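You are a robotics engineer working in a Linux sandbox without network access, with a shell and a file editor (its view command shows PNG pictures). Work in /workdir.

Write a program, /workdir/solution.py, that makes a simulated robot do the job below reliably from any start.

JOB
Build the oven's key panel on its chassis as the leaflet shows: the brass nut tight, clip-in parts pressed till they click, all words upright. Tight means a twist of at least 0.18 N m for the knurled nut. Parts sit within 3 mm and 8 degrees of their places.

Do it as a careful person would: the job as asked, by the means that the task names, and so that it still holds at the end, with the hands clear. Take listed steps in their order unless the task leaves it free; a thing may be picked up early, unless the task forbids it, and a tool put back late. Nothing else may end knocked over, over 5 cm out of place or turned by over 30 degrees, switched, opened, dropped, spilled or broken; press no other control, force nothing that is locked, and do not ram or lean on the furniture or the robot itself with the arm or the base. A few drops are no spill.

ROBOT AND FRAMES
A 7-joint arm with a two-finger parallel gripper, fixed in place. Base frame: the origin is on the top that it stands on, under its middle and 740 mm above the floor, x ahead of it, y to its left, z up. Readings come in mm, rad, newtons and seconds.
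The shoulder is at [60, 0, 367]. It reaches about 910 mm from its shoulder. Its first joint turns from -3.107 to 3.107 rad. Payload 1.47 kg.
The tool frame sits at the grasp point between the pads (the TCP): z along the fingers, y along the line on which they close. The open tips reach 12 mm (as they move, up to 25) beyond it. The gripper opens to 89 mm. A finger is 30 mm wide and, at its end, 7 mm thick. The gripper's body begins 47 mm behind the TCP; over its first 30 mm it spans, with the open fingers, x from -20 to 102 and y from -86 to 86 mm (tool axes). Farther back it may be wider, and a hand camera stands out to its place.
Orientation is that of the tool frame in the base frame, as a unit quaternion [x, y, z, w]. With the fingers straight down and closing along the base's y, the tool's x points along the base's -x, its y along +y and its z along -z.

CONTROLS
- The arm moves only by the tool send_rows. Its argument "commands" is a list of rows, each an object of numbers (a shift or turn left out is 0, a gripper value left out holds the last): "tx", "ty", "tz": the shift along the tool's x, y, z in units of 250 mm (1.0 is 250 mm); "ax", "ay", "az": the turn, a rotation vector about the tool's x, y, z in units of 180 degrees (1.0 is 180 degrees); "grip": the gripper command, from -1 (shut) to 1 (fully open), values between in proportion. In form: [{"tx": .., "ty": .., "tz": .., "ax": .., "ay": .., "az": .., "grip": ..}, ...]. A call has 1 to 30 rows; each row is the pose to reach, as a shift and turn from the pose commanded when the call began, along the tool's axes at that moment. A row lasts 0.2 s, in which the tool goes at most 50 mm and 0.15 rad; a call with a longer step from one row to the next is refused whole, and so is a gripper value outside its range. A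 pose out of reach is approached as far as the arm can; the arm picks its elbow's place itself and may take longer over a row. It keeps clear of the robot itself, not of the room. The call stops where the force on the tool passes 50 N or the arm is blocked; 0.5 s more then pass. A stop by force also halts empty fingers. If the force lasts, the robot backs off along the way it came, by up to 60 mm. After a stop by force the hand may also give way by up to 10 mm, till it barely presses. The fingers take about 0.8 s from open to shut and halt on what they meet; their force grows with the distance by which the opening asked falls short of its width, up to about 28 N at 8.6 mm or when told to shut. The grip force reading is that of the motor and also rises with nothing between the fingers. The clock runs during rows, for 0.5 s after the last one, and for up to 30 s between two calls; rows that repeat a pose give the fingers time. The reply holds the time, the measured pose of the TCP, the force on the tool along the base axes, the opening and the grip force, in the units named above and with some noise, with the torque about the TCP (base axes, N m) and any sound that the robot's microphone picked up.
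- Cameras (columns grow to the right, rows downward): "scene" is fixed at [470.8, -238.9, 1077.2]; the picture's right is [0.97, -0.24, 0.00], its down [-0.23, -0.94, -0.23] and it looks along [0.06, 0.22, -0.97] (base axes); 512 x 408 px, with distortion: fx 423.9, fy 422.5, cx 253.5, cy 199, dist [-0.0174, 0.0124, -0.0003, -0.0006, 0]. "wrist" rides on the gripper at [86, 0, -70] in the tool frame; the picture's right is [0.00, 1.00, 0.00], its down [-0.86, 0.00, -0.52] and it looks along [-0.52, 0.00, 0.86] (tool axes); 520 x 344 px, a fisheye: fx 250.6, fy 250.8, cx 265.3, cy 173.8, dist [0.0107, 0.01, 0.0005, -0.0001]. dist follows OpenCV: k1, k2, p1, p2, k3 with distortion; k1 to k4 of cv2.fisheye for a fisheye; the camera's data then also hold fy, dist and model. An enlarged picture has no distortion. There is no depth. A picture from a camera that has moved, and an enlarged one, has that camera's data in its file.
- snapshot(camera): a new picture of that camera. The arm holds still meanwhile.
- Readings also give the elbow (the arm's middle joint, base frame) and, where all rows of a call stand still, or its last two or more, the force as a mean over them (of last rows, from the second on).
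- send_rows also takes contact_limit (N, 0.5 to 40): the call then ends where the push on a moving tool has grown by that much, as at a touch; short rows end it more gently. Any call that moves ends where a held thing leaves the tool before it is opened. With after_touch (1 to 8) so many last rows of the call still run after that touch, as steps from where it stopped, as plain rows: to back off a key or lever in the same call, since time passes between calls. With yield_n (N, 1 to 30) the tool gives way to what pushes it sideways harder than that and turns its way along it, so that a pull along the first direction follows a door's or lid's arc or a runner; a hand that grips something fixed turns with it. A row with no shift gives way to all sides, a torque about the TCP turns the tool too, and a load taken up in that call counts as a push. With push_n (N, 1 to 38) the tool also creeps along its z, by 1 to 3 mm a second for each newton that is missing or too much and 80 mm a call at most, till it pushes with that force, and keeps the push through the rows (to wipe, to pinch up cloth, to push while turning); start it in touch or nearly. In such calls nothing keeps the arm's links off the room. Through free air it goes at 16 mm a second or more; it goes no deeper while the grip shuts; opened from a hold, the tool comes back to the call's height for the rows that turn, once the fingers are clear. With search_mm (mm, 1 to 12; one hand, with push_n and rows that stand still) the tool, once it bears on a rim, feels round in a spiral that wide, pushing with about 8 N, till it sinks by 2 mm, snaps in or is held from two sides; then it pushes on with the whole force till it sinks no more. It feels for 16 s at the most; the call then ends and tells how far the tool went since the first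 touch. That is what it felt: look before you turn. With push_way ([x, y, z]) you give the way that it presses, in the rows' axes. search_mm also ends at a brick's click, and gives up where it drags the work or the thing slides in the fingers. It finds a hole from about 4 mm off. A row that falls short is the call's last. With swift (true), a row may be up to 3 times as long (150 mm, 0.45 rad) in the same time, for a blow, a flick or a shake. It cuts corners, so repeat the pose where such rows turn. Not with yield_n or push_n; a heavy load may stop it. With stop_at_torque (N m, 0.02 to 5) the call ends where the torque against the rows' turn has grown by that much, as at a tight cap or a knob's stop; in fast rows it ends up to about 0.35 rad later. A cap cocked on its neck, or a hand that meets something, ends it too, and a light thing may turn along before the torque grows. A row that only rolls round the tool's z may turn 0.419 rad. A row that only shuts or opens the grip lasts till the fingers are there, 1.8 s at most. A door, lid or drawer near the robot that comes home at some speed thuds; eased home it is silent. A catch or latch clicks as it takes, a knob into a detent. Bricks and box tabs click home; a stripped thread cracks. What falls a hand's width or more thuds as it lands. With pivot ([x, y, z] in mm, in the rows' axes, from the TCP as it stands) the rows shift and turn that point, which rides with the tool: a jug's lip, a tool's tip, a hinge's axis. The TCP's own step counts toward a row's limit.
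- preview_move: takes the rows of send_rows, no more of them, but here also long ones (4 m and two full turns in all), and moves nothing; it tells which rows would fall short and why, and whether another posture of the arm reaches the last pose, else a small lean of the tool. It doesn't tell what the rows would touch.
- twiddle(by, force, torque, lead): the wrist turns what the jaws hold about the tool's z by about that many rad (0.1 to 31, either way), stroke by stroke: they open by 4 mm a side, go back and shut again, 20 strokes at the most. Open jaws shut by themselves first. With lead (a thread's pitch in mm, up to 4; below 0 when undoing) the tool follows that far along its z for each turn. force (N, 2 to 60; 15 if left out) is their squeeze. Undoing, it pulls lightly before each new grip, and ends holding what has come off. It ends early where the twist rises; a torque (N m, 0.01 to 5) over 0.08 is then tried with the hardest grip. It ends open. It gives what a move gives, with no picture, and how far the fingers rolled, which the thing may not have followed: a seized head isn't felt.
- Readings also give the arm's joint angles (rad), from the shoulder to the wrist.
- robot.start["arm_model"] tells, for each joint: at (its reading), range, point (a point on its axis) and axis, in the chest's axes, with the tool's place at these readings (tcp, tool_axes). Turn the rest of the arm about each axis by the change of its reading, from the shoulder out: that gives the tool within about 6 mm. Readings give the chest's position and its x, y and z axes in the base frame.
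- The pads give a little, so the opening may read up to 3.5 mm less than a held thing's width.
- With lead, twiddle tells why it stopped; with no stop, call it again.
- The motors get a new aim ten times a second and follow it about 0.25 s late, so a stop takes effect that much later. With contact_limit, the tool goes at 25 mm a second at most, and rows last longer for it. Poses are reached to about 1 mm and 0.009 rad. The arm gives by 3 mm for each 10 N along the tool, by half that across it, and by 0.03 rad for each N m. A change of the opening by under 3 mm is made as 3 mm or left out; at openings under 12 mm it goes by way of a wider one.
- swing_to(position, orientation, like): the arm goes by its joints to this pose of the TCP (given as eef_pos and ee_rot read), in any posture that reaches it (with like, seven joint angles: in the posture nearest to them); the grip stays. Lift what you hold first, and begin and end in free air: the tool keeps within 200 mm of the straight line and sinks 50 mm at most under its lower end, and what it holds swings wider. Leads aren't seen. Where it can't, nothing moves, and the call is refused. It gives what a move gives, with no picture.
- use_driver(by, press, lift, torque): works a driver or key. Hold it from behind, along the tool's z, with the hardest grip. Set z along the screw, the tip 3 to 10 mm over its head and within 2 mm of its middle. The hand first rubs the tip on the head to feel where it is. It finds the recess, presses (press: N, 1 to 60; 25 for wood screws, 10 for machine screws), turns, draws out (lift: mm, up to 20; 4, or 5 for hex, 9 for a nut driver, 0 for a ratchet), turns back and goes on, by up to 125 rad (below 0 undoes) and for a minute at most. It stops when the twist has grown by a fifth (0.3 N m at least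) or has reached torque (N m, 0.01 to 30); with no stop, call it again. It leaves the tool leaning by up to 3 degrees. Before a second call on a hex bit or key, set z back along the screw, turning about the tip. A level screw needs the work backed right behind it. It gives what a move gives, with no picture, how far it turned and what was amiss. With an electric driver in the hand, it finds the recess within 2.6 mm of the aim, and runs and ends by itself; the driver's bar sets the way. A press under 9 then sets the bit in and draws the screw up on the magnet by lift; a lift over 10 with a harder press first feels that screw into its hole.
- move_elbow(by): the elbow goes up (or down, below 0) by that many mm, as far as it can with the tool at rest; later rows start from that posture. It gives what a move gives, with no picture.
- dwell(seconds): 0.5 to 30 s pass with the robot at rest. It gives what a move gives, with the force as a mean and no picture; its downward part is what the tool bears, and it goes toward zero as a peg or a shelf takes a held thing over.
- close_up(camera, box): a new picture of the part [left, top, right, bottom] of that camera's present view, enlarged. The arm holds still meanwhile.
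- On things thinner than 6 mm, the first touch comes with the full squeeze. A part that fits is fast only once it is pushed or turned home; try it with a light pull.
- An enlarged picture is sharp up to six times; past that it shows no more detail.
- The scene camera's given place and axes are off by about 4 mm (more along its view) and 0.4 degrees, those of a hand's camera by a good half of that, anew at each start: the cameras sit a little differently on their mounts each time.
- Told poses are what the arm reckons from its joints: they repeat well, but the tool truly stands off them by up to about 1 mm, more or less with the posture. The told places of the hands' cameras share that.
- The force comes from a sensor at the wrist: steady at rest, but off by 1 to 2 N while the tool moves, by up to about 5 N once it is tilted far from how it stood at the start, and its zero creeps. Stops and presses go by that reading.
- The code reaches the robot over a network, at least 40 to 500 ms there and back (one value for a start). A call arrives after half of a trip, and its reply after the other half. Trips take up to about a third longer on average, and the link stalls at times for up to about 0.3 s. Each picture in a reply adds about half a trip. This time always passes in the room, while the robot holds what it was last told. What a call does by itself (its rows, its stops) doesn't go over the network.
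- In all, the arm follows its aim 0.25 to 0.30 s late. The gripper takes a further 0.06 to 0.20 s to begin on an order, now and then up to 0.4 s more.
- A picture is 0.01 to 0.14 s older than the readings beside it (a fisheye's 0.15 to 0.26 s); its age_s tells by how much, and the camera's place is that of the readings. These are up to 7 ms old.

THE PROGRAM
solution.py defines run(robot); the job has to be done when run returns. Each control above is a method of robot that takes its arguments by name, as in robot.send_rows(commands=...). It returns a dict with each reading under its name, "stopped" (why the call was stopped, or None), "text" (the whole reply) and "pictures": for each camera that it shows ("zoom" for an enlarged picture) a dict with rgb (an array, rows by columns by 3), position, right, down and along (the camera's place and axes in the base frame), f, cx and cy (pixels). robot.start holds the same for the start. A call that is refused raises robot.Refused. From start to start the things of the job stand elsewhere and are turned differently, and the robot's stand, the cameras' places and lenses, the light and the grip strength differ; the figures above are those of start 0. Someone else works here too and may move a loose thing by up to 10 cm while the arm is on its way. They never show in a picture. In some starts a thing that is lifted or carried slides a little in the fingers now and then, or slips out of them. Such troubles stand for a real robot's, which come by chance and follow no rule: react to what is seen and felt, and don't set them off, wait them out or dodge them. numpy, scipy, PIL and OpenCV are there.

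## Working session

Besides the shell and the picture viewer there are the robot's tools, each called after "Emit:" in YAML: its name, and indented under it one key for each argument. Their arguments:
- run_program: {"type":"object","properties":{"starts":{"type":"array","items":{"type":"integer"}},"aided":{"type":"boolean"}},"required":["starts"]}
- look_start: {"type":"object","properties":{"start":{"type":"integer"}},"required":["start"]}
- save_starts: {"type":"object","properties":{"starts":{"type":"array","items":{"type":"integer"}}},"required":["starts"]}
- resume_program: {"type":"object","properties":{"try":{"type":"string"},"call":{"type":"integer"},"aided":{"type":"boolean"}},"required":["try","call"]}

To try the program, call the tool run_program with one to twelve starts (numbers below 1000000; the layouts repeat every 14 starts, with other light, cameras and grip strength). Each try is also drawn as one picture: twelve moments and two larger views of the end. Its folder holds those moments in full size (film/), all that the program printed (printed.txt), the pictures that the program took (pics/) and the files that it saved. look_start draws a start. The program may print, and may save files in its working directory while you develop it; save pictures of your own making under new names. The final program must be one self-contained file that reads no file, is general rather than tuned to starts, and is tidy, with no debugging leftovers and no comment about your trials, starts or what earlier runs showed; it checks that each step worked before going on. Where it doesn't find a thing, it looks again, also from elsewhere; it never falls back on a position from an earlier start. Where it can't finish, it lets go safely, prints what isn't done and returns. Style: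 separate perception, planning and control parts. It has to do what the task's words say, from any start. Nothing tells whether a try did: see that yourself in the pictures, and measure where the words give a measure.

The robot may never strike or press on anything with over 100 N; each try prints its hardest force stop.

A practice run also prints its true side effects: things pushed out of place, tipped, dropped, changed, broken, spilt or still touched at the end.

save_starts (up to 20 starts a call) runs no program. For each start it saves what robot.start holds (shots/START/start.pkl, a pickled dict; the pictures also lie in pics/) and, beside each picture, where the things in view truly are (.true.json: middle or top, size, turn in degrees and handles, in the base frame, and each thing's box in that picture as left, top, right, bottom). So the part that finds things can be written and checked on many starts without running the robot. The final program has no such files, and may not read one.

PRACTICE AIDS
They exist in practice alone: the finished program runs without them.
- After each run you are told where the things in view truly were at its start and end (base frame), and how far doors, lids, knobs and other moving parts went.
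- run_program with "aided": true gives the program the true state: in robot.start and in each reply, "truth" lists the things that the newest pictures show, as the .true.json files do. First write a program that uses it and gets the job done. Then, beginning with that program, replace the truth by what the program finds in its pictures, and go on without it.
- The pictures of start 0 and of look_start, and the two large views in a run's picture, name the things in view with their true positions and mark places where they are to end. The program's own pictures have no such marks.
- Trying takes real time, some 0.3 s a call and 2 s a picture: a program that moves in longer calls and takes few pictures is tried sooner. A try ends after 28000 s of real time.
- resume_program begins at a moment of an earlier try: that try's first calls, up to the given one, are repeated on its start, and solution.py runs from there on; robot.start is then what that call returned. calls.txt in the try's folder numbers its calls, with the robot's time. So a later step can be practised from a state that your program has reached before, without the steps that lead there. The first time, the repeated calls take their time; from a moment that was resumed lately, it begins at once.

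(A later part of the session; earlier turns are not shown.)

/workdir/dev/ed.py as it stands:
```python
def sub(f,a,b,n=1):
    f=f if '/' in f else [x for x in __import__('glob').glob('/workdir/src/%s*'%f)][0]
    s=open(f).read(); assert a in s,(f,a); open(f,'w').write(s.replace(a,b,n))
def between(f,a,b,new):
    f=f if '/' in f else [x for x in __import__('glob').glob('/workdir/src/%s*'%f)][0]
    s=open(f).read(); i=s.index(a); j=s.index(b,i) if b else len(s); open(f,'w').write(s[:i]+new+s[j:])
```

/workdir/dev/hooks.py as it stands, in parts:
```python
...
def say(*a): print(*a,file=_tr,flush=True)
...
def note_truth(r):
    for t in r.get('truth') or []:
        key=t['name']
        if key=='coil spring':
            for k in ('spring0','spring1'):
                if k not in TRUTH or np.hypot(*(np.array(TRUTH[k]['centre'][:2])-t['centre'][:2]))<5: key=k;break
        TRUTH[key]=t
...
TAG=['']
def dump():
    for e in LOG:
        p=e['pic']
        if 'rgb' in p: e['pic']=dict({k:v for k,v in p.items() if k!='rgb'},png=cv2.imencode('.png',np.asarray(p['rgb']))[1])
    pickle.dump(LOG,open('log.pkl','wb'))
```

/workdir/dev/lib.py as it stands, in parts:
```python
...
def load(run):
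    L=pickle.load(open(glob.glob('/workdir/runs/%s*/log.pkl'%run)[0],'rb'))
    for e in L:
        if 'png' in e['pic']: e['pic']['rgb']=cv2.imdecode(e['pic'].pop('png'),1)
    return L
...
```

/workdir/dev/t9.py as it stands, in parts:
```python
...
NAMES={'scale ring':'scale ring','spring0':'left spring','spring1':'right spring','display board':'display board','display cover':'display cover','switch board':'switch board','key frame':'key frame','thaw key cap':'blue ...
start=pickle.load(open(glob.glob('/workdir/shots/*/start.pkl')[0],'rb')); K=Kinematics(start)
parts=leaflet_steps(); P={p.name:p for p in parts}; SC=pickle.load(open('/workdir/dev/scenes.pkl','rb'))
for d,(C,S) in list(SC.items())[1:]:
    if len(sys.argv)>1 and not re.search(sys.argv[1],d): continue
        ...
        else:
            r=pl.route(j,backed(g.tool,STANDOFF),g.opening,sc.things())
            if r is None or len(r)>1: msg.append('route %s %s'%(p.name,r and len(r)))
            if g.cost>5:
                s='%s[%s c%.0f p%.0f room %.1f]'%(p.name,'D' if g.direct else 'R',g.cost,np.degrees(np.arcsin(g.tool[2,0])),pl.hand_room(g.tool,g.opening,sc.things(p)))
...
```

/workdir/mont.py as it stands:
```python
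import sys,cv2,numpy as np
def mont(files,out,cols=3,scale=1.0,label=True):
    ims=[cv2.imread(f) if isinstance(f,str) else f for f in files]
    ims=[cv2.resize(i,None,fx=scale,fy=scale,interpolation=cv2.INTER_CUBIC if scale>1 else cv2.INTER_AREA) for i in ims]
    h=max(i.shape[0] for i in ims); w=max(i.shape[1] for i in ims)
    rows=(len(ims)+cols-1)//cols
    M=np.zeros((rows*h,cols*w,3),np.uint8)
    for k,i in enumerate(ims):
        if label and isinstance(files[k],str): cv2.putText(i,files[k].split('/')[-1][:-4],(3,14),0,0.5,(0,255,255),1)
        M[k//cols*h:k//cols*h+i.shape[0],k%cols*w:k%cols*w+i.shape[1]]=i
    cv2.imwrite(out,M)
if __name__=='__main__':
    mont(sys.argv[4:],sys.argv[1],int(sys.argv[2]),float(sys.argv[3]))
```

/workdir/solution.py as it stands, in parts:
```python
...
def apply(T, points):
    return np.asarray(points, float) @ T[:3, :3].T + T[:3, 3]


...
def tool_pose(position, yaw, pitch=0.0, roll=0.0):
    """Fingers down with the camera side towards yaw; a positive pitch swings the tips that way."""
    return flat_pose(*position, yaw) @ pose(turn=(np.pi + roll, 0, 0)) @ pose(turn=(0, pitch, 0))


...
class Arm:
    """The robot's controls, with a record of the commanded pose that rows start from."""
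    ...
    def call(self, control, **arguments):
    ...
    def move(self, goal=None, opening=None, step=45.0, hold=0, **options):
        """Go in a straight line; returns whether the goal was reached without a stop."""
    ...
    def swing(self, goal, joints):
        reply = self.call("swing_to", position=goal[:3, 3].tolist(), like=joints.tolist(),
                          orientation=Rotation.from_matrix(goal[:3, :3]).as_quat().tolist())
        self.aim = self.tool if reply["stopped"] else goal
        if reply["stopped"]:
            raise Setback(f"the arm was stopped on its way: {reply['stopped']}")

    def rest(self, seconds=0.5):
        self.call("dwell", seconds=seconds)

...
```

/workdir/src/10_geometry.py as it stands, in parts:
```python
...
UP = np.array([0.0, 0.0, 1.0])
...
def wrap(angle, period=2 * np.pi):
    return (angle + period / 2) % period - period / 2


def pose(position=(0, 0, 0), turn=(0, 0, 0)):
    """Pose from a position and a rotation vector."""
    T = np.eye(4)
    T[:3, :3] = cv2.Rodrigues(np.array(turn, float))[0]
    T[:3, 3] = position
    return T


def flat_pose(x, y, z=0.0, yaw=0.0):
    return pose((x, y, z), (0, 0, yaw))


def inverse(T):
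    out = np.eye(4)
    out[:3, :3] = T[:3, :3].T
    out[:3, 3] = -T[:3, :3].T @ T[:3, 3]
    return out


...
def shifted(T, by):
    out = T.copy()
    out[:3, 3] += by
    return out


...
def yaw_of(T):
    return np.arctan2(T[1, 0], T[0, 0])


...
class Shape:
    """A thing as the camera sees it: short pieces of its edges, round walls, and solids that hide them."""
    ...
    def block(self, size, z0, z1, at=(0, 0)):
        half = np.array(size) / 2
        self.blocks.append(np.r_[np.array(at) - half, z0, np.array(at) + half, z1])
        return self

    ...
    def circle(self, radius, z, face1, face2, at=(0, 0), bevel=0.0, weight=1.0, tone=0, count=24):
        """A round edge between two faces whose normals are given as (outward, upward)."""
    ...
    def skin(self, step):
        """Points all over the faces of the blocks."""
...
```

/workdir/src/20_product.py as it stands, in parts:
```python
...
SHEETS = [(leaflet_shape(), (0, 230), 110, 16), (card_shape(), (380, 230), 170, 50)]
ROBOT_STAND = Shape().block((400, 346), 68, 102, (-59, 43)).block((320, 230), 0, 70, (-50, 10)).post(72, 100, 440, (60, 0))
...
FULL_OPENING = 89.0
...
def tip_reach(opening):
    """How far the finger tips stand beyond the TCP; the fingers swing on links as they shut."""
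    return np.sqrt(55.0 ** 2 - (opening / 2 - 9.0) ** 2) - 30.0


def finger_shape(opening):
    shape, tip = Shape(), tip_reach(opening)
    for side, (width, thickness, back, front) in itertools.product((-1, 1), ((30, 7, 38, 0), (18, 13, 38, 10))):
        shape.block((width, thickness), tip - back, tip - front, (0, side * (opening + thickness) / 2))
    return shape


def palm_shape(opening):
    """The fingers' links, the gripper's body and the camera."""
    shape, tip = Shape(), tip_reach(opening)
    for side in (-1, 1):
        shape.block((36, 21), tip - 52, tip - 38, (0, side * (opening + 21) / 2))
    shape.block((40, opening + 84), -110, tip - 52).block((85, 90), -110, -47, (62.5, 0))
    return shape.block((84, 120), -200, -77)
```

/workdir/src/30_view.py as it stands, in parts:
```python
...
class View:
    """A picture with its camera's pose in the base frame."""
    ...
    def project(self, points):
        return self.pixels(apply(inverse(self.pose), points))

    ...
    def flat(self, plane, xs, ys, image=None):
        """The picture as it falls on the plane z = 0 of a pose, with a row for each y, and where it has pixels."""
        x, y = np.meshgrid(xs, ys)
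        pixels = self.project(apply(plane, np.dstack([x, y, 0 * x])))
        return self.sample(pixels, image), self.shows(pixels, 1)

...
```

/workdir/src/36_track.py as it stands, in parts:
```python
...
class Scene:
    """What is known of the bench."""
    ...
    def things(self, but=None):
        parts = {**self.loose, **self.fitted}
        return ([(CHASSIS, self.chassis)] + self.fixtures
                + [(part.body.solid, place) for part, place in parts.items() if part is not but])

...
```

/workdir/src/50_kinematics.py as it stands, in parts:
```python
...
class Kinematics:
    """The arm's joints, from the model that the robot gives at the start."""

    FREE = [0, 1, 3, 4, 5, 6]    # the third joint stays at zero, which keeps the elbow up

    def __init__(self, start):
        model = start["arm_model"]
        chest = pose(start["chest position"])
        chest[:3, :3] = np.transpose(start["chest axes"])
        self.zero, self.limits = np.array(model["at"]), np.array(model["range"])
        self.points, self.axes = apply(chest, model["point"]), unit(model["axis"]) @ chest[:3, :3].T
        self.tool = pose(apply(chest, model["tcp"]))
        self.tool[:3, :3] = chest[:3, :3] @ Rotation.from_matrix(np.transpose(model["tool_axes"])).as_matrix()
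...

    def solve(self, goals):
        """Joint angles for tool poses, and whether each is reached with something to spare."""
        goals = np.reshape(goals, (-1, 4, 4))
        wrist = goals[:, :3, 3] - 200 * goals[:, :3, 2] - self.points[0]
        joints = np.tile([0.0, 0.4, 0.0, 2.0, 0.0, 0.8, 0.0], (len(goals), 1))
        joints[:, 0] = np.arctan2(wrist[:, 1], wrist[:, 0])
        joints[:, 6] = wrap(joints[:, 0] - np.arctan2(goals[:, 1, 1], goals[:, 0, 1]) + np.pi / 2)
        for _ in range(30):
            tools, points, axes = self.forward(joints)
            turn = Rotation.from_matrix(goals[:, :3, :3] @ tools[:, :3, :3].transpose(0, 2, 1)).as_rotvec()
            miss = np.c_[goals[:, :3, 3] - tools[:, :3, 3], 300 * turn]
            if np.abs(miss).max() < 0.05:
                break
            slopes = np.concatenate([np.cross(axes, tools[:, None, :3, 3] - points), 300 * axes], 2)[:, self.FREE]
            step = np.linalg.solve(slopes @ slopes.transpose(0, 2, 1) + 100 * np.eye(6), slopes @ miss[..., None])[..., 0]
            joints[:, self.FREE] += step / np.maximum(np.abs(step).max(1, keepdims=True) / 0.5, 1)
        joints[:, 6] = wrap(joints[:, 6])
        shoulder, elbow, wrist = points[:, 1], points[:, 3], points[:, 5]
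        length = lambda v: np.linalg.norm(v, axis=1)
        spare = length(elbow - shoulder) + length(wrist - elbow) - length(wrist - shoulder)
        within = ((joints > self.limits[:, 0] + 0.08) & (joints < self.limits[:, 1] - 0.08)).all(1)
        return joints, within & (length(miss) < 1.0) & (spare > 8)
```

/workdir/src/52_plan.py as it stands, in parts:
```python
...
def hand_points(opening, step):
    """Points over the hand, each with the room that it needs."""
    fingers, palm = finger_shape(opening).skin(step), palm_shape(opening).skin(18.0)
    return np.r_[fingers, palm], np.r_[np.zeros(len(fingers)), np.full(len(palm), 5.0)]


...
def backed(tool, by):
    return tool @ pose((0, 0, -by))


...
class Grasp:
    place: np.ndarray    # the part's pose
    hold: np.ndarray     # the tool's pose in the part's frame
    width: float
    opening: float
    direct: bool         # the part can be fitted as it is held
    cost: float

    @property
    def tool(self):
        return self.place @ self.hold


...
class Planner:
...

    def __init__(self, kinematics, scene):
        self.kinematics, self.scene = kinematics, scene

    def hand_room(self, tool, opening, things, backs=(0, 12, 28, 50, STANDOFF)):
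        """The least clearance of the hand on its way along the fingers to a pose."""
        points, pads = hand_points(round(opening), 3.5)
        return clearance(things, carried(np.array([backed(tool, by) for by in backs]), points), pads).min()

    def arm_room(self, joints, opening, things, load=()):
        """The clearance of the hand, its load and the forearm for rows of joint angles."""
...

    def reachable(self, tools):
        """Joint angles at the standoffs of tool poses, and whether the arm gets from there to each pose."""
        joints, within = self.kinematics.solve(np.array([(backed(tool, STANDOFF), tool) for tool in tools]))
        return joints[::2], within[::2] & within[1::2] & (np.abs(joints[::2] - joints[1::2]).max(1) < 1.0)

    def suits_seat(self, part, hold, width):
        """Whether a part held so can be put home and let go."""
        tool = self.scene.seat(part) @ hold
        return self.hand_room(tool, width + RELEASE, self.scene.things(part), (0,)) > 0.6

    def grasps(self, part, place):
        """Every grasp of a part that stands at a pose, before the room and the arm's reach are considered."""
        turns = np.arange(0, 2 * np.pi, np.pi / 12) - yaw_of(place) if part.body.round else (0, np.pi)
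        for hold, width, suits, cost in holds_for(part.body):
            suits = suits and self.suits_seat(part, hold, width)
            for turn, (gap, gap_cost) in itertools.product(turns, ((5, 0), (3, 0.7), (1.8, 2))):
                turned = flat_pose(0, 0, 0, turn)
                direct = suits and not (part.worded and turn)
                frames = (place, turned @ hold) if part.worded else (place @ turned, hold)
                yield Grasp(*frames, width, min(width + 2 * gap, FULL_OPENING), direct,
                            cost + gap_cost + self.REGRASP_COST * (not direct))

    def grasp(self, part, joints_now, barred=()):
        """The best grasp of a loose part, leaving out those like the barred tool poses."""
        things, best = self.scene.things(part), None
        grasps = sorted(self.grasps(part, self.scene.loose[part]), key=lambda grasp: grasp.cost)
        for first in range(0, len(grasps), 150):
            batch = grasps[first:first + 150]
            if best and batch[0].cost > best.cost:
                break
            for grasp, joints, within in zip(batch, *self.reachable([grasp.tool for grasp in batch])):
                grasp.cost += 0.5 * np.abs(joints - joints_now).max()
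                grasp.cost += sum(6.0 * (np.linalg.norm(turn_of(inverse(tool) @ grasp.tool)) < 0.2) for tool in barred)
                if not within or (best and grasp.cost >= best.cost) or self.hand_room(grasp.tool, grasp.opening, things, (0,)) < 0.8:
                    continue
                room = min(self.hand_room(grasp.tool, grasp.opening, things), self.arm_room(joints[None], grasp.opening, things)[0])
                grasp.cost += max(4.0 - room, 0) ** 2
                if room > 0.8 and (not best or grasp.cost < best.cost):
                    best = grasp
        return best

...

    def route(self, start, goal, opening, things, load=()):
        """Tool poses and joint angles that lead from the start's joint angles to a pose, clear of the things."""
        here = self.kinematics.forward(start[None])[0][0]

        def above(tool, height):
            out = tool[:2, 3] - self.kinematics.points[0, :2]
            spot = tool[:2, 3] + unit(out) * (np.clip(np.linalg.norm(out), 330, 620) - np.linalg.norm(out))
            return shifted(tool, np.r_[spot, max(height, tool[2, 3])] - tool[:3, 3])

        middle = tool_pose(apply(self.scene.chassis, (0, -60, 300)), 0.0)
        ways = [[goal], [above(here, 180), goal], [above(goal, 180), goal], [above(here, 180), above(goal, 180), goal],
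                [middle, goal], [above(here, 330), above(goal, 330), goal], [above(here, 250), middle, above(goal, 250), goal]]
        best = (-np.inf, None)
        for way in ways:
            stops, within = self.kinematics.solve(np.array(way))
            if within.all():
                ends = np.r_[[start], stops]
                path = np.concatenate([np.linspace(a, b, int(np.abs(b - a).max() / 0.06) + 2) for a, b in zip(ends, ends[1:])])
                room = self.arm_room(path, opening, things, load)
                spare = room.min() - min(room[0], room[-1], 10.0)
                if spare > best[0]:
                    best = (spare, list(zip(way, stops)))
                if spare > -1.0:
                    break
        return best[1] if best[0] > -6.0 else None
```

```bash
cd /workdir && python3 - <<'E'
exec(open('/workdir/dev/ed.py').read())
sub('50','''    FREE = [0, 1, 3, 4, 5, 6]    # the third joint stays at zero, which keeps the elbow up
''','''    # Joint angles to start from, and the joint that keeps its angle. The first posture has the elbow
    # up; the others turn the wrist outward, which lets the hand come close to the robot's stand.
    POSTURES = [((0, 0.4, 0, 2.0, 0, 0.8, 0), 2), ((0, 0.4, 0, 2.9, 2.5, 0.1, 0), 4), ((0, 0.4, 0, 2.9, -2.5, 0.1, 0), 4)]
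''')
sub('50','def solve(self, goals):','def solve(self, goals, posture=0):')
sub('50','''        joints = np.tile([0.0, 0.4, 0.0, 2.0, 0.0, 0.8, 0.0], (len(goals), 1))
''','''        seed, kept = self.POSTURES[posture]
        joints, free = np.tile(np.array(seed, float), (len(goals), 1)), np.arange(7) != kept
''')
sub('50','joints[:, 6] = wrap(joints[:, 0] - np.arctan2','joints[:, 6] = wrap(joints[:, 0] - joints[:, 4] - np.arctan2')
sub('50','self.FREE','free',9)
between('52','    def reachable(self','    def suits_seat','''    def reachable(self, tools):
        """Joint angles at the standoffs of tool poses, and whether the arm gets from there to each pose."""
        ends = np.array([(backed(tool, STANDOFF), tool) for tool in tools])
        found, reached = np.zeros((len(ends), 7)), np.zeros(len(ends), bool)
        for posture in range(len(self.kinematics.POSTURES)):
            left = ~reached & (np.linalg.norm(ends[:, 1, :2, 3], axis=1) < (330 if posture else np.inf))
            if left.any():
                joints, within = self.kinematics.solve(ends[left], posture)
                found[left] = joints[::2]
                reached[left] = within[::2] & within[1::2] & (np.abs(joints[::2] - joints[1::2]).max(1) < 1.0)
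        return found, reached

''')
sub('52','''    cost: float

''','''    cost: float
    joints: np.ndarray = None    # of the arm at the standoff

''')
sub('52','''                grasp.cost += 0.5 * np.abs(joints - joints_now).max()''','''                grasp.joints = joints
                grasp.cost += 0.5 * np.abs(joints - joints_now).max()''')
between('52','    def route(self','        here =','''    def route(self, start, goal, joints, opening, things, load=()):
        """Tool poses and joint angles that lead from the start's joint angles to a goal, clear of the things."""
''')
between('52','        ways = [[goal]','        return best[1]','''        ways = [[], [above(here, 180)], [above(goal, 180)], [above(here, 180), above(goal, 180)],
                [middle], [above(here, 330), above(goal, 330)], [above(here, 250), middle, above(goal, 250)]]
        best = (-np.inf, None)
        for way in ways:
            stops, within = self.kinematics.solve(np.array(way + [middle]))
            if within.all():
                ends = np.r_[[start], stops[:-1], [joints]]
                path = np.concatenate([np.linspace(a, b, int(np.abs(b - a).max() / 0.06) + 2) for a, b in zip(ends, ends[1:])])
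                room = self.arm_room(path, opening, things, load)
                spare = room.min() - min(room[0], room[-1], 10.0)
                if spare > best[0]:
                    best = (spare, list(zip(way + [goal], ends[1:])))
                if spare > -1.0:
                    break
''')
sub('/workdir/dev/t9.py','backed(g.tool,STANDOFF),g.opening','backed(g.tool,STANDOFF),g.joints,g.opening')
sub('/workdir/dev/t9.py',"if g.cost>5:","if abs(g.joints[4])>2: msg.append('%s %s'%(p.name,g.joints.round(1)))\n            if g.cost>16 or g.direct and g.cost>6:")
E
python3 dev/t9.py
```

```text
start14 3s display cover [-0.5  0.3  1.1  2.6  2.5 -0.5 -0.9]; -START key
start15 7s route switch board None; switch board [-0.7  1.5  1.1  2.   2.5 -1.1  1.3]; switch board[R c17 p55 room 6.8]; key frame [-0.7  0.3  1.1  2.7  2.5 -0.4  0.9]; route display cover 3; -START key
start16 4s display board[D c11 p0 room 1.2]; right spring [-1.3  0.3  1.   2.6  2.5 -0.4  2.1]; key frame [-0.6  0.3  0.9  2.7  2.5 -0.5 -2.8]; display cover [-0.5  0.3  1.   2.6  2.5 -0.4 -2.2]; black cap[D c10 p0 room 1.1]; -START key; -STOP key
start18 3s route switch board None; switch board [-0.9  1.5  1.   2.1  2.5 -1.   1.3]; switch board[R c19 p55 room 3.4]; route key frame None; key frame [-1.8  1.4  1.   2.2  2.5 -1.   1.2]; key frame[R c17 p55 room 4.0]; -START key; -STOP key
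start19 3s switch board [-0.3  0.3  1.   2.7  2.5 -0.4 -2.2]; NONE display board; key frame [-1.2  0.3  1.   2.6  2.5 -0.4 -0.6]; display cover [-0.8  0.3  1.1  2.7  2.5 -0.4  0.8]; -START key
start20 2s right spring [-0.8  0.4  1.3  2.8  2.5 -0.5 -2.1]; -START key; -STOP key
start21 1s beeper [-1.1  0.3  1.   2.6  2.5 -0.4  2.3]; key frame [-1.   0.3  1.   2.8  2.5 -0.5 -2.6]; -START key
start22 2s display cover [-0.2  0.3  1.1  2.7  2.5 -0.4 -1.5]; -START key; -STOP key
start23 2s right spring [-0.5  0.3  1.   2.6  2.5 -0.4  0.7]; yellow cap[D c6 p0 room 2.0]
start25 3s left spring [-1.6  0.3  1.1  2.7  2.5 -0.4  2.9]; display cover [-1.2  0.3  1.   2.6  2.5 -0.4  0.2]; -START key; -STOP key
start26 5s beeper [-0.8  0.5  1.1  2.7  2.5 -0.6 -2.2]; route key frame None; key frame [-1.7  1.5  1.   1.9  2.5 -1.3  1. ]; key frame[R c23 p55 room 2.9]; -START key
start27 2s left spring [-1.1  0.4  1.3  2.8  2.5 -0.5 -2.1]; -START key
```

```bash
cd /workdir && python3 - <<'E'
exec(open('/workdir/dev/ed.py').read())
sub('50','''        return joints, within & (length(miss) < 1.0) & (spare > 8)''','''        near_seed = np.abs(joints[:, 1] - seed[1]) < (0.6 if posture else np.inf)
        return joints, within & near_seed & (length(miss) < 1.0) & (spare > 8)''')
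sub('52','''    joints: np.ndarray = None    # of the arm at the standoff

    @property
    def tool(self):
        return self.place @ self.hold
''','''    lean: float          # the hand leans this much towards one finger as it takes the part, which then lines up with it
    joints: np.ndarray = None    # of the arm at the standoff

    @property
    def tool(self):
        tip = tip_reach(self.width)
        return shifted(self.place @ self.hold @ pose((0, 0, tip), (self.lean, 0, 0)) @ pose((0, 0, -tip)),
                       abs(self.lean) * self.width / 4 * UP)
''')
between('52','            for turn, (gap, gap_cost)','    def grasp(self','''            leans = np.radians((0, 6, -6, 12, -12)) if width > 20 and hold[2, 2] < -0.95 else (0,)
            for turn, (gap, gap_cost), lean in itertools.product(turns, ((5, 0), (3, 0.7), (1.8, 2)), leans):
                turned = flat_pose(0, 0, 0, turn)
                direct = suits and not lean and not (part.worded and turn)
                frames = (place, turned @ hold) if part.worded else (place @ turned, hold)
                yield Grasp(*frames, width, min(width + 2 * gap + 12 * abs(lean), FULL_OPENING), direct,
                            cost + gap_cost + self.REGRASP_COST * (not direct) + 50 * abs(lean), lean)

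''')
sub('/workdir/dev/t9.py',"if abs(g.joints[4])>2: msg.append('%s %s'%(p.name,g.joints.round(1)))","if g.lean: msg.append('lean %.2f'%g.lean)")
E
python3 dev/t9.py; python3 - <<'E'
exec(open('/workdir/dev/lib.py').read())
A=load('011_start19')[0]['all']; print({k:(v['centre'][:2],round(v['yaw'])) for k,v in A.items() if v['centre'][0]<420})
for f in glob.glob('/workdir/shots/*/start.pkl'): print(pickle.load(open(f,'rb'))['chest position'],end='')
E
```

```text
start14 3s -START key
start15 7s switch board[R c17 p-20 room 3.0]; route display cover 3; -START key
start16 4s display board[D c11 p0 room 1.2]; black cap[D c10 p0 room 1.1]; -START key; -STOP key
start18 5s route switch board None; switch board[R c22 p-20 room 1.7]; route key frame 2; key frame[R c17 p45 room 2.9]; -START key; -STOP key
start19 6s NONE display board; -START key
start20 3s -START key; -STOP key
start21 2s -START key
start22 2s -START key; -STOP key
start23 2s yellow cap[D c6 p0 room 2.0]
start25 3s -START key; -STOP key
start26 7s lean -0.21; key frame[R c25 p-12 room 3.3]; -START key
start27 3s -START key
{'display board': ([180.0, 237.0], -34), 'display cover': ([282.0, 19.0], -174), 'switch board': ([252.0, 99.0], -160), 'key frame': ([277.0, -87.0], -127), 'power key cap': ([357.0, -132.0], -145), 'plate key cap': ([333.0, 91.0], -60), 'spring1': ([157.0, -139.0], -148)}
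[0.1, -0.1, 367.1][0.0, -0.1, 367.0][-0.1, 0.1, 366.9][0.1, 0.0, 366.9][-0.1, -0.0, 366.8][-0.0, -0.1, 367.1][-0.0, 0.1, 367.0][0.0, 0.1, 366.9][0.0, 0.0, 367.0][-0.1, -0.1, 367.1][0.1, -0.2, 367.0][0.1, 0.0, 367.2][0.0, 0.2, 367.2]
```

```bash
cd /workdir && cat > dev/t11.py <<'E'
exec(open('/workdir/dev/lib.py').read())
SC=pickle.load(open('/workdir/dev/scenes.pkl','rb')); ims=[]
for d in ('011_start19','011_start18','011_start26','011_start15'):
    L=load(d); v=View(L[3]['pic']); im=cv2.resize(v.rgb[:,:,::-1].astype('u1'),None,fx=2,fy=2,interpolation=cv2.INTER_CUBIC)
    for p in v.project(np.array([(140,y,z) for y in np.linspace(-130,216,30) for z in (102,)]+[(x,y,102) for x in np.linspace(0,140,10) for y in (-130,216)])): cv2.circle(im,tuple(int(a*2) for a in p),2,(0,255,0),-1)
    ims.append(im[130:688,150:850])
mont(ims,'v/a.png',2,.9)
E
python3 dev/t11.py
```

```text
(no output)
```

View /workdir/v/a.png

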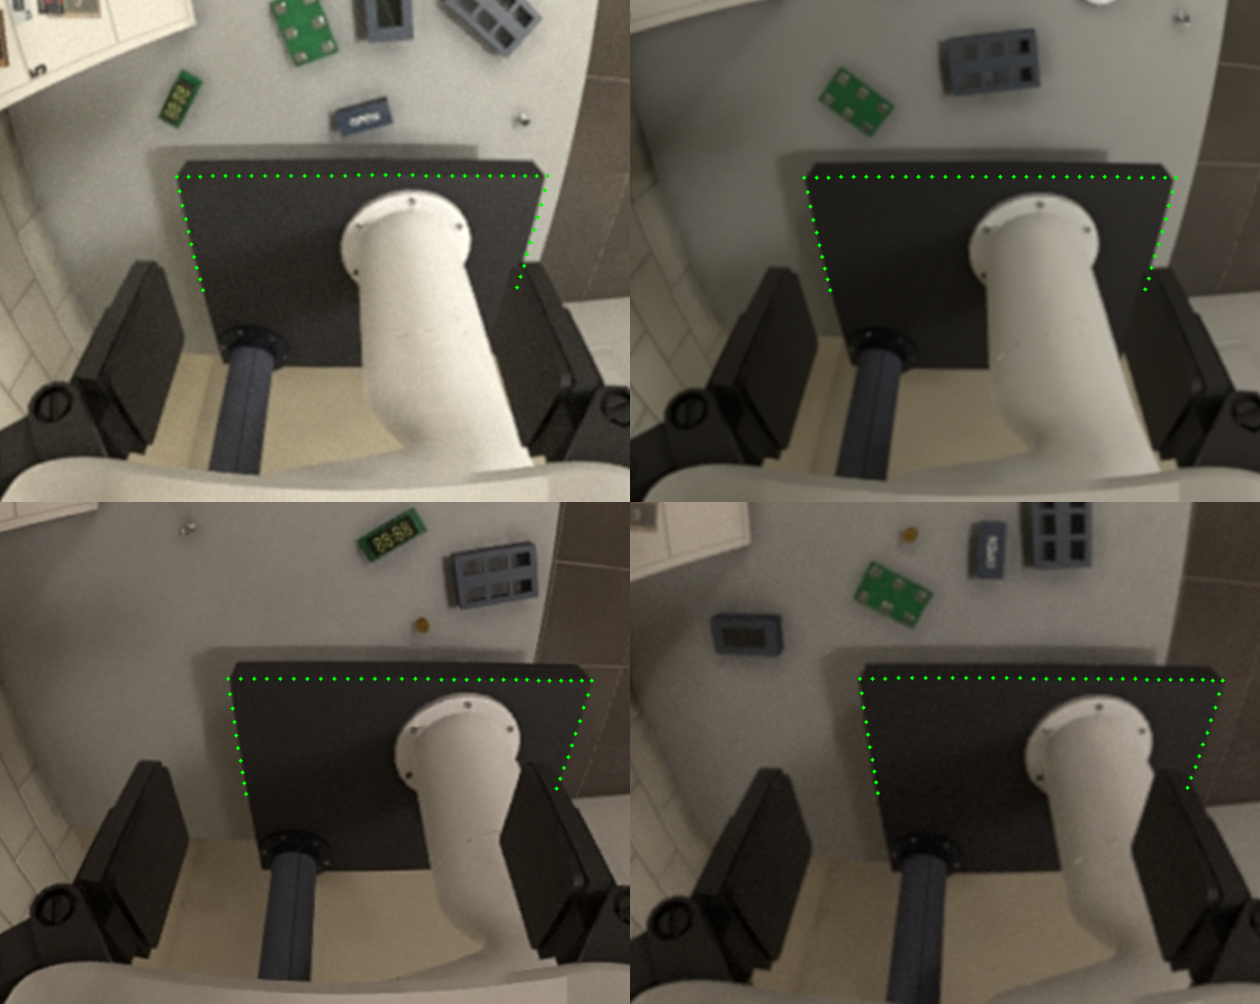

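```bash
cd /workdir && cat > dev/t12.py <<'E'
s=open('/workdir/dev/t9.py').read(); exec(s[:s.index('for d,(C,S)')])
for d,name in (('011_start19','display board'),('011_start18','switch board'),('011_start15','switch board'),('011_start26','key frame')):
    C,S=SC[d]; A=load(d)[0]['all']; sc=Scene(C,None,[(ROBOT_STAND,np.eye(4))]+[(s[0],T) for s,T in zip(SHEETS,S)])
    for k,v in A.items(): sc.loose[P[NAMES[k]]]=flat_pose(*v['centre'][:2],0,np.radians(v['yaw']))
    pl=Planner(K,sc); p=P[name]; seen={}; print(d,name,sc.loose[p][:2,3],np.degrees(yaw_of(sc.loose[p])))
    for g in sorted(pl.grasps(p,sc.loose[p]),key=lambda g:g.cost):
        key=(round(np.degrees(np.arctan2(g.tool[1,1],g.tool[0,1]))+90),round(np.degrees(np.arcsin(g.hold[2,0]))))
        if key in seen or g.cost>22: continue
        r=pl.hand_room(g.tool,g.opening,sc.things(p))
        if r>3:
            seen[key]=1; print(key,'lean %.2f c%.1f r%.1f'%(g.lean,g.cost,r),*[(lambda j,ok:'%s%s'%(j[0].round(1),'*' if ok[0] else ''))(*K.solve(g.tool,k)) for k in range(3)])
E
python3 dev/t12.py
```

```text
011_start19 display board [180. 237.] -34.00000000000001
011_start18 switch board [177. 184.] -130.0
(140, 55) lean 0.00 c17.8 r3.4 [0.3 0.6 0.  2.6 1.1 0.9 3.1] [-0.7  1.5  0.9  2.2  2.5 -0.8  1.3] [-0.1  1.1  0.1  2.2 -2.5 -0.8  0. ]
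011_start15 switch board [185. 196.] -119.99999999999999
(150, 55) lean 0.00 c15.4 r6.8 [0.4 0.6 0.  2.5 0.9 1.  3.1] [-0.6  1.5  0.9  2.1  2.5 -0.9  1.3] [ 0.1  1.1  0.1  2.1 -2.5 -0.9  0.1]
(60, -20) lean 0.00 c15.6 r3.0 [ 1.   0.4  0.   2.7 -0.   0.4 -0. ]* [ 0.6  0.8  0.6  2.2  2.5 -0.7 -2.5]* [ 1.5  0.8 -0.6  2.2 -2.5 -0.7  2.5]*
(60, -12) lean 0.00 c16.1 r3.3 [ 1.   0.3  0.   2.8 -0.   0.2 -0. ]* [ 0.7  0.7  0.5  2.3  2.5 -0.5 -2.5]* [ 1.4  0.7 -0.5  2.3 -2.5 -0.5  2.4]*
(-30, -20) lean 0.00 c18.0 r3.5 [0.9 0.4 0.  2.8 1.4 0.4 0. ]* [-0.   0.8  0.8  2.5  2.5 -0.3 -1.4]* [ 0.3  0.7  0.2  2.5 -2.5 -0.3 -2.8]*
011_start26 key frame [211. -45.] -77.0
(103, 55) lean 0.00 c21.7 r3.8 [-0.9  0.6  0.   2.5  0.5  1.   3.1] [-1.7  1.4  0.8  2.   2.5 -1.1  1. ] [-0.7  1.1 -0.3  2.  -2.5 -1.1 -0.3]
```

```bash
cd /workdir && cat > dev/e6.py <<'E'
def run(robot):
    a=Arm(robot); note_truth(robot.start)
    cam=View(robot.start['pictures']['scene'])
    def shot(tag):
        px=cam.project(apply(a.tool,[(x,y,z) for x in(-50,120) for y in(-95,95) for z in(-190,30)]))
        box=np.r_[np.maximum(px.min(0),0),np.minimum(px.max(0),cam.size-1)]; TAG[0]=tag
        a.call('close_up',camera='scene',box=[int(v) for v in box])
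    def go(T):
        j,ok=a.kinematics.solve(T); say(j,ok); a.swing(T,j[0])
    try:
        home=a.aim
        a.move(shifted(a.aim,(0,0,80)))
        T=tool_pose((600,-170,560),0,np.pi/2); go(T); a.rest()
        for o in (89,62,35,0):
            a.move(opening=o,hold=6); shot('front %d'%o)
        a.move(opening=89,hold=6)
        go(T@flat_pose(0,0,0,np.pi/2)); a.rest(); shot('side')
        go(T@flat_pose(0,0,0,2.9)); a.rest(); shot('back')
        for pos in ((330,-10),(720,-60)):
          go(tool_pose((*pos,100),0))
          for o in (0,18,58):
            a.move(tool_pose((*pos,32),0),opening=o,hold=5)
            a.move(tool_pose((*pos,10),0),step=1,contact_limit=3); a.rest(); say('touch',o,tip_reach(o))
            if o==0:
                for f in (5,10,20): a.move(hold=8,push_n=f); a.rest()
            a.move(shifted(a.aim,(0,0,15))); say('aim',a.aim[:3,3])
          a.move(shifted(a.aim,(0,0,70)))
    finally: dump()
E
cat src/*.py dev/hooks.py dev/e6.py > solution.py; python3 -c "
exec(open('/workdir/dev/lib.py').read())
A=load('011_start14')[0]['all']; print([(v['centre'][:2]) for k,v in A.items()])"
```

```text
[[666.0, -140.0], [357.0, 104.0], [382.0, -185.0], [437.0, 72.0], [278.0, 84.0], [224.0, -107.0], [359.0, -79.0], [649.0, -8.0], [627.0, 183.0], [784.0, 49.0], [717.0, 50.0], [437.0, -48.0], [471.0, -68.0], [465.0, 4.0], [774.0, -69.0], [748.0, 166.0], [851.0, -51.0]]
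```

```bash
cd /workdir && sed -i 's/((330,-10),(720,-60))/((380,22),(720,-60))/' dev/e6.py && cat src/*.py dev/hooks.py dev/e6.py > solution.py
```

```text
(no output)
```

Emit:
run_program:
  starts: [14]
  aided: true

```text
start 14: the program ran to its end; ended at 112 s after 58 calls; force stops 0; side effects: none; picture: runs/012_start14/film.png
truly, at the start (base frame, mm): scale ring middle [666.0, -140.0, 4.0], turned -133.0 degrees; coil spring middle [357.0, 104.0, 7.0], turned -128.0 degrees; coil spring middle [382.0, -185.0, 7.0], turned 143.0 degrees; display board middle [437.0, 72.0, 8.0], turned 54.0 degrees; display cover middle [278.0, 84.0, 10.0], turned 118.0 degrees; switch board middle [224.0, -107.0, 6.0], turned 50.0 degrees; key frame middle [359.0, -79.0, 9.0], turned 104.0 degrees; thaw key cap middle [649.0, -8.0, 8.0], turned -150.0 degrees; power key cap middle [627.0, 183.0, 8.0], turned 52.0 degrees; timer key cap middle [784.0, 49.0, 8.0], turned -6.0 degrees; minus key cap middle [717.0, 50.0, 8.0], turned 141.0 degrees; plate key cap middle [437.0, -48.0, 8.0], turned -118.0 degrees; plus key cap middle [471.0, -68.0, 8.0], turned -94.0 degrees; round beeper middle [465.0, 4.0, 7.0], turned -56.0 degrees; knurled nut middle [774.0, -69.0, 5.0], turned -44.0 degrees; timer knob middle [748.0, 166.0, 11.0], turned -39.0 degrees
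truly, at the end (base frame, mm): scale ring middle [666.0, -140.0, 4.0], turned -133.0 degrees; coil spring middle [357.0, 104.0, 7.0], turned -128.0 degrees; coil spring middle [382.0, -185.0, 7.0], turned 143.0 degrees; display board middle [437.0, 72.0, 8.0], turned 54.0 degrees; display cover middle [278.0, 84.0, 10.0], turned 118.0 degrees; switch board middle [224.0, -107.0, 6.0], turned 50.0 degrees; key frame middle [359.0, -79.0, 9.0], turned 104.0 degrees; thaw key cap middle [649.0, -8.0, 8.0], turned -150.0 degrees; power key cap middle [627.0, 183.0, 8.0], turned 52.0 degrees; timer key cap middle [784.0, 49.0, 8.0], turned -6.0 degrees; minus key cap middle [717.0, 50.0, 8.0], turned 141.0 degrees; plate key cap middle [437.0, -48.0, 8.0], turned -118.0 degrees; plus key cap middle [471.0, -68.0, 8.0], turned -94.0 degrees; round beeper middle [465.0, 4.0, 7.0], turned -56.0 degrees; knurled nut middle [774.0, -69.0, 5.0], turned -44.0 degrees; timer knob middle [748.0, 166.0, 11.0], turned -39.0 degrees
```

```bash
cd /workdir && sed -n '18,80p' runs/012_start14/trace.txt | cut -c1-230; cat > dev/t13.py <<'E'
exec(open('/workdir/dev/lib.py').read())
L=load('012'); ims=[]
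for e in L:
    v=View(e['pic']); T=e['tool']
    if 'side' in e['tag']: plane=T@pose(turn=(np.pi/2,0,0)); xs=np.arange(-70,140,.6)
    else: plane=T@pose(turn=(np.pi/2,0,0))@pose(turn=(0,np.pi/2,0)); xs=np.arange(-105,105,.6)
    ys=np.arange(40,-210,-.6); im=(v.flat(plane,xs,ys)[0][:,:,::-1]/255)**.6*255; im=im.astype('u1').copy()
    for sh in (finger_shape(e['o']),palm_shape(e['o'])):
        for b in sh.blocks:
            q=apply(inverse(plane)@T,[b[:3],b[3:]]); q=np.c_[(q[:,0]-xs[0])/.6,(ys[0]-q[:,1])/.6].astype(int); cv2.rectangle(im,tuple(q[0].tolist()),tuple(q[1].tolist()),(0,255,0),1)
    ims.append(im)
mont(ims,'v/a.png',3,1.1)
E
python3 dev/t13.py
```

```text
[[-0.38 -0.29  0.    2.22  2.3   0.52  0.53]] [ True]
 16 swing_to  t=35.3 p=[600.7, -170.0, 560.2] F=[-0.2, 0.0, 0.0] T=[0.0, -0.01, 0.01] o=88.8 g=0  
 17 dwell     t=36.6 p=[600.4, -170.1, 560.4] F=[-0.12, 0.09, 0.12] T=[0.01, 0.02, -0.02] o=88.8 g=0 {'seconds': 0.5} 
 18 close_up #5 back
[[0.07 0.08 0.   2.78 0.   0.28 0.07]] [ True]
 19 swing_to  t=40.6 p=[379.4, 22.4, 99.6] F=[0.0, 0.1, -0.1] T=[-0.02, 0.01, 0.0] o=88.8 g=0  
 20 send_rows t=42.8 p=[379.8, 22.2, 31.7] F=[0.34, 0.17, -0.22] T=[-0.01, 0.02, 0.0] o=0.0 g=23  
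 21 send_rows t=45.6 p=[380.1, 22.0, 24.4] F=[0.0, 0.1, 0.2] T=[-0.02, -0.01, 0.0] o=0.0 g=23 {'contact_limit': 3} ["stopped in row 10: the force on the tool changed by as much as was asked; the commanded pose now lies on the row'
 22 dwell     t=46.9 p=[380.1, 22.0, 24.4] F=[0.13, 0.16, 0.11] T=[-0.05, 0.0, 0.0] o=0.0 g=22 {'seconds': 0.5} 
touch 0 24.258639865002145
 23 send_rows t=49.5 p=[380.1, 22.1, 24.4] F=[-1.31, 0.11, 5.18] T=[-0.06, 0.05, 0.0] o=0.0 g=22 {'push_n': 5} 
 24 dwell     t=50.8 p=[380.1, 22.1, 24.4] F=[-1.54, 0.04, 6.1] T=[-0.05, 0.06, 0.0] o=0.0 g=23 {'seconds': 0.5} 
 25 send_rows t=53.5 p=[380.1, 22.1, 24.4] F=[-2.5, -0.05, 9.59] T=[-0.03, 0.09, 0.0] o=0.0 g=23 {'push_n': 10} 
 26 dwell     t=54.8 p=[380.1, 22.1, 24.4] F=[-2.36, -0.05, 9.17] T=[-0.04, 0.09, 0.0] o=0.0 g=23 {'seconds': 0.5} 
 27 send_rows t=57.4 p=[380.1, 22.1, 24.3] F=[-5.2, -0.19, 19.33] T=[-0.01, 0.13, 0.0] o=0.0 g=22 {'push_n': 20} 
 28 dwell     t=58.6 p=[380.1, 22.1, 24.3] F=[-4.82, -0.14, 18.03] T=[-0.04, 0.14, 0.0] o=0.0 g=23 {'seconds': 0.5} 
 29 send_rows t=59.7 p=[379.5, 22.2, 32.8] F=[0.2, -0.1, 0.0] T=[0.02, 0.03, 0.0] o=0.0 g=23  
aim [380.1  22.1  39.3]
 30 send_rows t=61.7 p=[379.8, 21.8, 25.4] F=[0.38, 0.07, -0.03] T=[0.02, 0.06, 0.0] o=17.9 g=0  
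 31 send_rows t=63.0 p=[380.1, 21.8, 25.3] F=[0.5, 0.1, 0.3] T=[-0.03, 0.06, 0.0] o=17.9 g=0 {'contact_limit': 3} ["stopped in row 3: the force on the tool changed by as much as was asked; the commanded pose now lies on the row's 
 32 dwell     t=64.3 p=[380.0, 21.8, 25.3] F=[0.37, 0.08, 0.27] T=[-0.03, 0.03, 0.0] o=17.9 g=0 {'seconds': 0.5} 
touch 18 25.0
 33 send_rows t=65.3 p=[379.7, 21.8, 39.7] F=[0.1, 0.1, -0.1] T=[-0.01, 0.01, -0.01] o=17.9 g=0  
aim [380.1  21.8  40.3]
 34 send_rows t=67.4 p=[379.5, 21.8, 31.8] F=[0.19, 0.03, 0.07] T=[-0.02, 0.0, -0.01] o=57.9 g=0  
 35 send_rows t=70.8 p=[379.8, 21.7, 21.8] F=[0.2, 0.1, 0.7] T=[0.02, 0.02, -0.01] o=57.9 g=0 {'contact_limit': 3} ["stopped in row 13: the force on the tool changed by as much as was asked; the commanded pose now lies on the row'
 36 dwell     t=72.1 p=[379.8, 21.7, 21.8] F=[0.19, 0.05, 0.47] T=[0.02, 0.0, -0.01] o=57.9 g=1 {'seconds': 0.5} 
touch 58 21.234753829797995
 37 send_rows t=73.1 p=[379.4, 21.7, 36.6] F=[-0.2, 0.0, 0.1] T=[0.0, -0.02, -0.01] o=57.9 g=0  
aim [379.8  21.7  36.8]
 38 send_rows t=74.3 p=[379.5, 21.6, 106.2] F=[0.2, 0.1, 0.2] T=[0.0, 0.02, 0.0] o=57.9 g=0  
[[-0.09  0.95  0.    1.28  0.    0.91 -0.09]] [ True]
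 39 swing_to  t=77.0 p=[720.4, -60.2, 99.9] F=[-0.3, -0.1, 0.2] T=[0.02, -0.05, -0.01] o=57.9 g=0  
 40 send_rows t=79.3 p=[719.6, -60.1, 31.7] F=[0.02, -0.11, -0.03] T=[-0.01, -0.03, -0.01] o=0.0 g=20  
 41 send_rows t=82.0 p=[719.7, -60.1, 24.2] F=[-0.4, 0.1, 0.5] T=[0.0, -0.03, 0.0] o=0.0 g=21 {'contact_limit': 3} ["stopped in row 10: the force on the tool changed by as much as was asked; the commanded pose now lies on the row'
 42 dwell     t=83.3 p=[719.7, -60.1, 24.2] F=[-0.22, 0.01, 0.3] T=[0.01, -0.01, 0.0] o=0.0 g=20 {'seconds': 0.5} 
touch 0 24.258639865002145
 43 send_rows t=86.0 p=[720.8, -60.3, 24.2] F=[-2.99, 0.27, 5.02] T=[0.01, 0.06, 0.0] o=0.0 g=21 {'push_n': 5} 
 44 dwell     t=87.2 p=[720.8, -60.3, 24.2] F=[-3.12, 0.34, 5.12] T=[0.0, 0.06, 0.0] o=0.0 g=21 {'seconds': 0.5} 
 45 send_rows t=89.9 p=[720.8, -60.3, 24.2] F=[-4.46, 0.16, 9.1] T=[-0.01, 0.12, 0.0] o=0.0 g=20 {'push_n': 10} 
 46 dwell     t=91.1 p=[720.8, -60.3, 24.2] F=[-4.33, 0.12, 9.16] T=[0.0, 0.14, 0.01] o=0.0 g=20 {'seconds': 0.5} 
 47 send_rows t=93.9 p=[721.2, -60.4, 24.2] F=[-11.47, 0.74, 19.29] T=[0.0, 0.27, 0.01] o=0.0 g=21 {'push_n': 20} 
 48 dwell     t=95.2 p=[721.3, -60.4, 24.2] F=[-11.83, 0.8, 19.89] T=[-0.01, 0.27, 0.01] o=0.0 g=20 {'seconds': 0.5} 
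 49 send_rows t=96.2 p=[720.2, -59.8, 27.8] F=[-0.1, 0.0, 0.5] T=[0.0, -0.03, -0.01] o=0.0 g=21  
aim [721.2 -60.4  39.2]
 50 send_rows t=98.3 p=[720.8, -59.9, 24.9] F=[-0.75, 0.2, 6.53] T=[0.01, 0.04, 0.01] o=17.6 g=0  
 51 send_rows t=99.7 p=[720.0, -59.2, 25.2] F=[0.4, 0.0, 0.9] T=[-0.01, -0.04, 0.0] o=17.9 g=0 {'contact_limit': 3} ["stopped in row 3: the force on the tool changed by as much as was asked; the commanded pose now lies on the row'
 52 dwell     t=100.9 p=[718.5, -59.7, 25.1] F=[0.29, 0.21, 0.77] T=[0.02, 0.0, -0.01] o=17.9 g=0 {'seconds': 0.5} 
touch 18 25.0
 53 send_rows t=102.1 p=[718.8, -59.1, 39.8] F=[0.0, -0.1, 0.2] T=[0.02, -0.01, -0.01] o=17.9 g=0  
aim [720.  -59.2  40.2]
 54 send_rows t=104.1 p=[718.5, -60.5, 31.7] F=[-0.08, -0.04, -0.06] T=[0.01, -0.03, 0.0] o=57.9 g=0  
 55 send_rows t=107.7 p=[718.9, -60.7, 21.5] F=[0.0, 0.0, 0.5] T=[0.03, -0.02, 0.0] o=57.9 g=0 {'contact_limit': 3} ["stopped in row 14: the force on the tool changed by as much as was asked; the commanded pose now lies on the row
 56 dwell     t=109.0 p=[718.9, -60.7, 21.5] F=[-0.04, 0.06, 0.43] T=[0.02, -0.05, -0.01] o=57.9 g=0 {'seconds': 0.5} 
touch 58 21.234753829797995
 57 send_rows t=110.2 p=[719.0, -60.2, 36.0] F=[0.0, 0.0, 0.2] T=[0.0, -0.01, 0.0] o=57.9 g=0  
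aim [718.9 -60.7  36.5]
 58 send_rows t=111.4 p=[718.7, -60.8, 106.1] F=[-0.1, 0.0, -0.3] T=[0.01, -0.01, -0.01] o=57.9 g=0  
```

View /workdir/v/a.png

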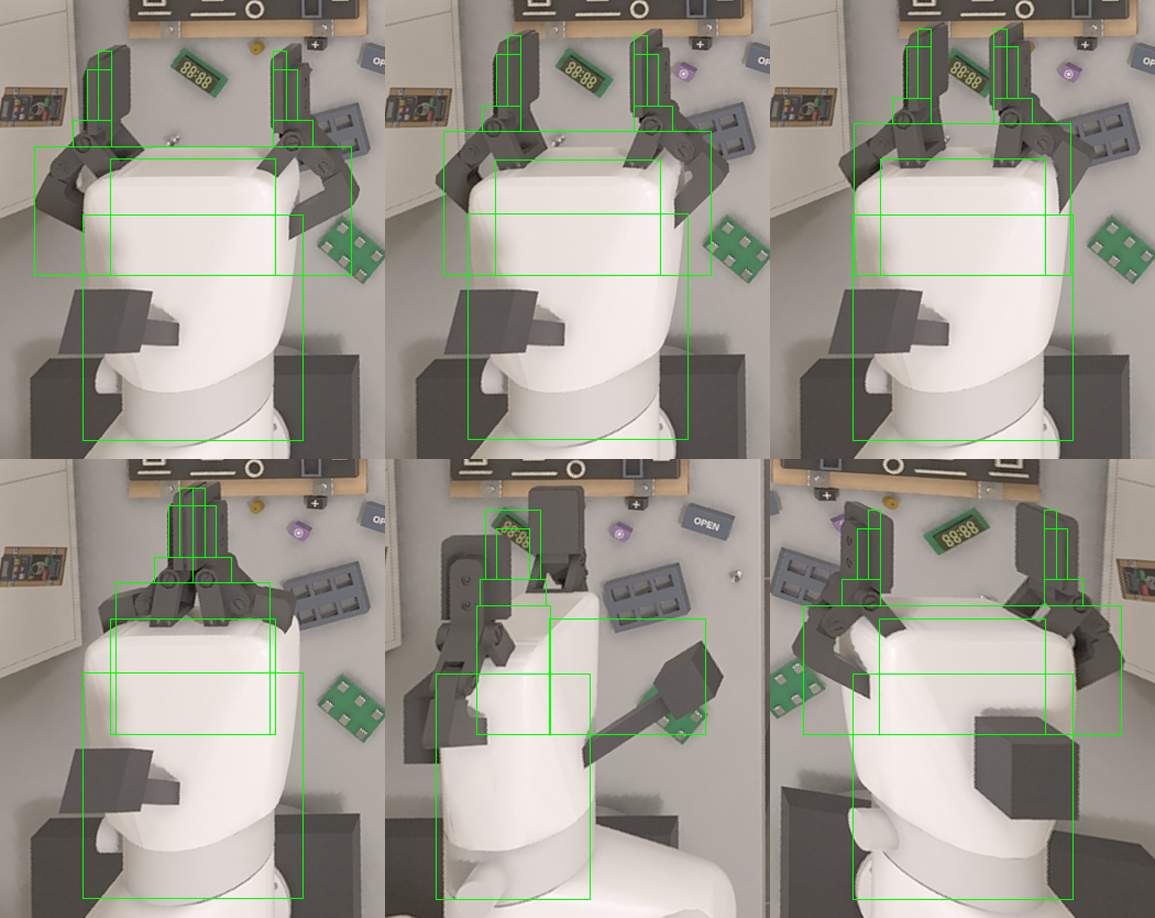

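```bash
cd /workdir && python3 - <<'E'
exec(open('/workdir/dev/ed.py').read())
between('20','def palm_shape',None,'''def palm_shape(opening):
    """The fingers' links, the gripper's body and the camera on its stalk."""
    shape, tip = Shape(), tip_reach(opening)
    for side, (thickness, back, front) in itertools.product((-1, 1), ((22, 50, 38), (35, 62, 50))):
        shape.block((34, thickness), tip - back, tip - front, (0, side * (opening + thickness) / 2))
    shape.block((34, 106 + 0.76 * opening), -95, tip - 62).block((40, 112), -77, -47).block((60, 116), -105, -77)
    shape.block((76, 116), -200, -105).block((38, 48), -138, -85, (-39, 0))
    return shape.block((40, 30), -98, -57, (90, 0)).block((50, 14), -130, -85, (55, 0))
''')
between('50','    # Joint angles to start','    def __init__','''    # Joint angles to start from, and the joint that keeps its angle. The first posture has the elbow up. Two turn
    # the wrist outward, which lets the hand come close to the robot's stand, and two swing the elbow aside.
    POSTURES = [((0, 0.4, 0, 2.0, 0, 0.8, 0), 2), ((0, 0.4, 0, 2.9, 2.5, 0.1, 0), 4), ((0, 0.4, 0, 2.9, -2.5, 0.1, 0), 4),
                ((0, 0.4, 0.7, 2.0, 0, 0.8, 0), 2), ((0, 0.4, -0.7, 2.0, 0, 0.8, 0), 2)]

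''')
sub('50','(0.6 if posture else np.inf)','(0.6 if kept == 4 else np.inf)')
sub('50','joints[:, 6] = wrap(joints[:, 0] - joints[:, 4] - np.arctan2(goals[:, 1, 1], goals[:, 0, 1]) + np.pi / 2)','''joints[:, 6] = wrap(joints[:, 0] - joints[:, 4] - np.arctan2(goals[:, 1, 1], goals[:, 0, 1]) + np.pi / 2)
        joints[:, 0] -= 0.7 * joints[:, 2]''')
between('52','        for posture in range','            if left.any','''        for posture, (_, kept) in enumerate(self.kinematics.POSTURES):
            left = ~reached & (np.linalg.norm(ends[:, 1, :2, 3], axis=1) < (330 if kept == 4 else 760 if posture else np.inf))
''')
sub('52','palm_shape(opening).skin(18.0)','palm_shape(opening).skin(20.0)')
sub('52','np.full(len(palm), 5.0)','np.full(len(palm), 4.0)')
sub('/workdir/dev/t9.py',"if g.lean: msg.append('lean %.2f'%g.lean)","if g.lean: msg.append('lean %.2f'%g.lean)\n            if abs(abs(g.joints[2])-.7)<1e-6: msg.append('elbow '+p.name)")
E
python3 dev/t9.py | sed 's/-START key//; s/-STOP key//'
```

```text
start14 4s 
start15 7s route display cover 2; 
start16 5s display board[D c11 p0 room 1.2]; black cap[D c10 p0 room 1.1]; ; 
start18 4s route switch board None; switch board[R c17 p-20 room 4.9]; lean 0.10; key frame[R c18 p15 room 3.3]; ; 
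start19 7s route display board None; lean -0.21; display board[R c36 p-12 room 0.9]; 
start20 3s ; 
start21 2s 
start22 3s ; 
start23 2s yellow cap[D c6 p0 room 2.0]
start25 4s ; 
start26 10s elbow beeper; beeper[R c16 p55 room 5.0]; lean -0.21; key frame[R c24 p-12 room 3.4]; 
start27 3s 
```

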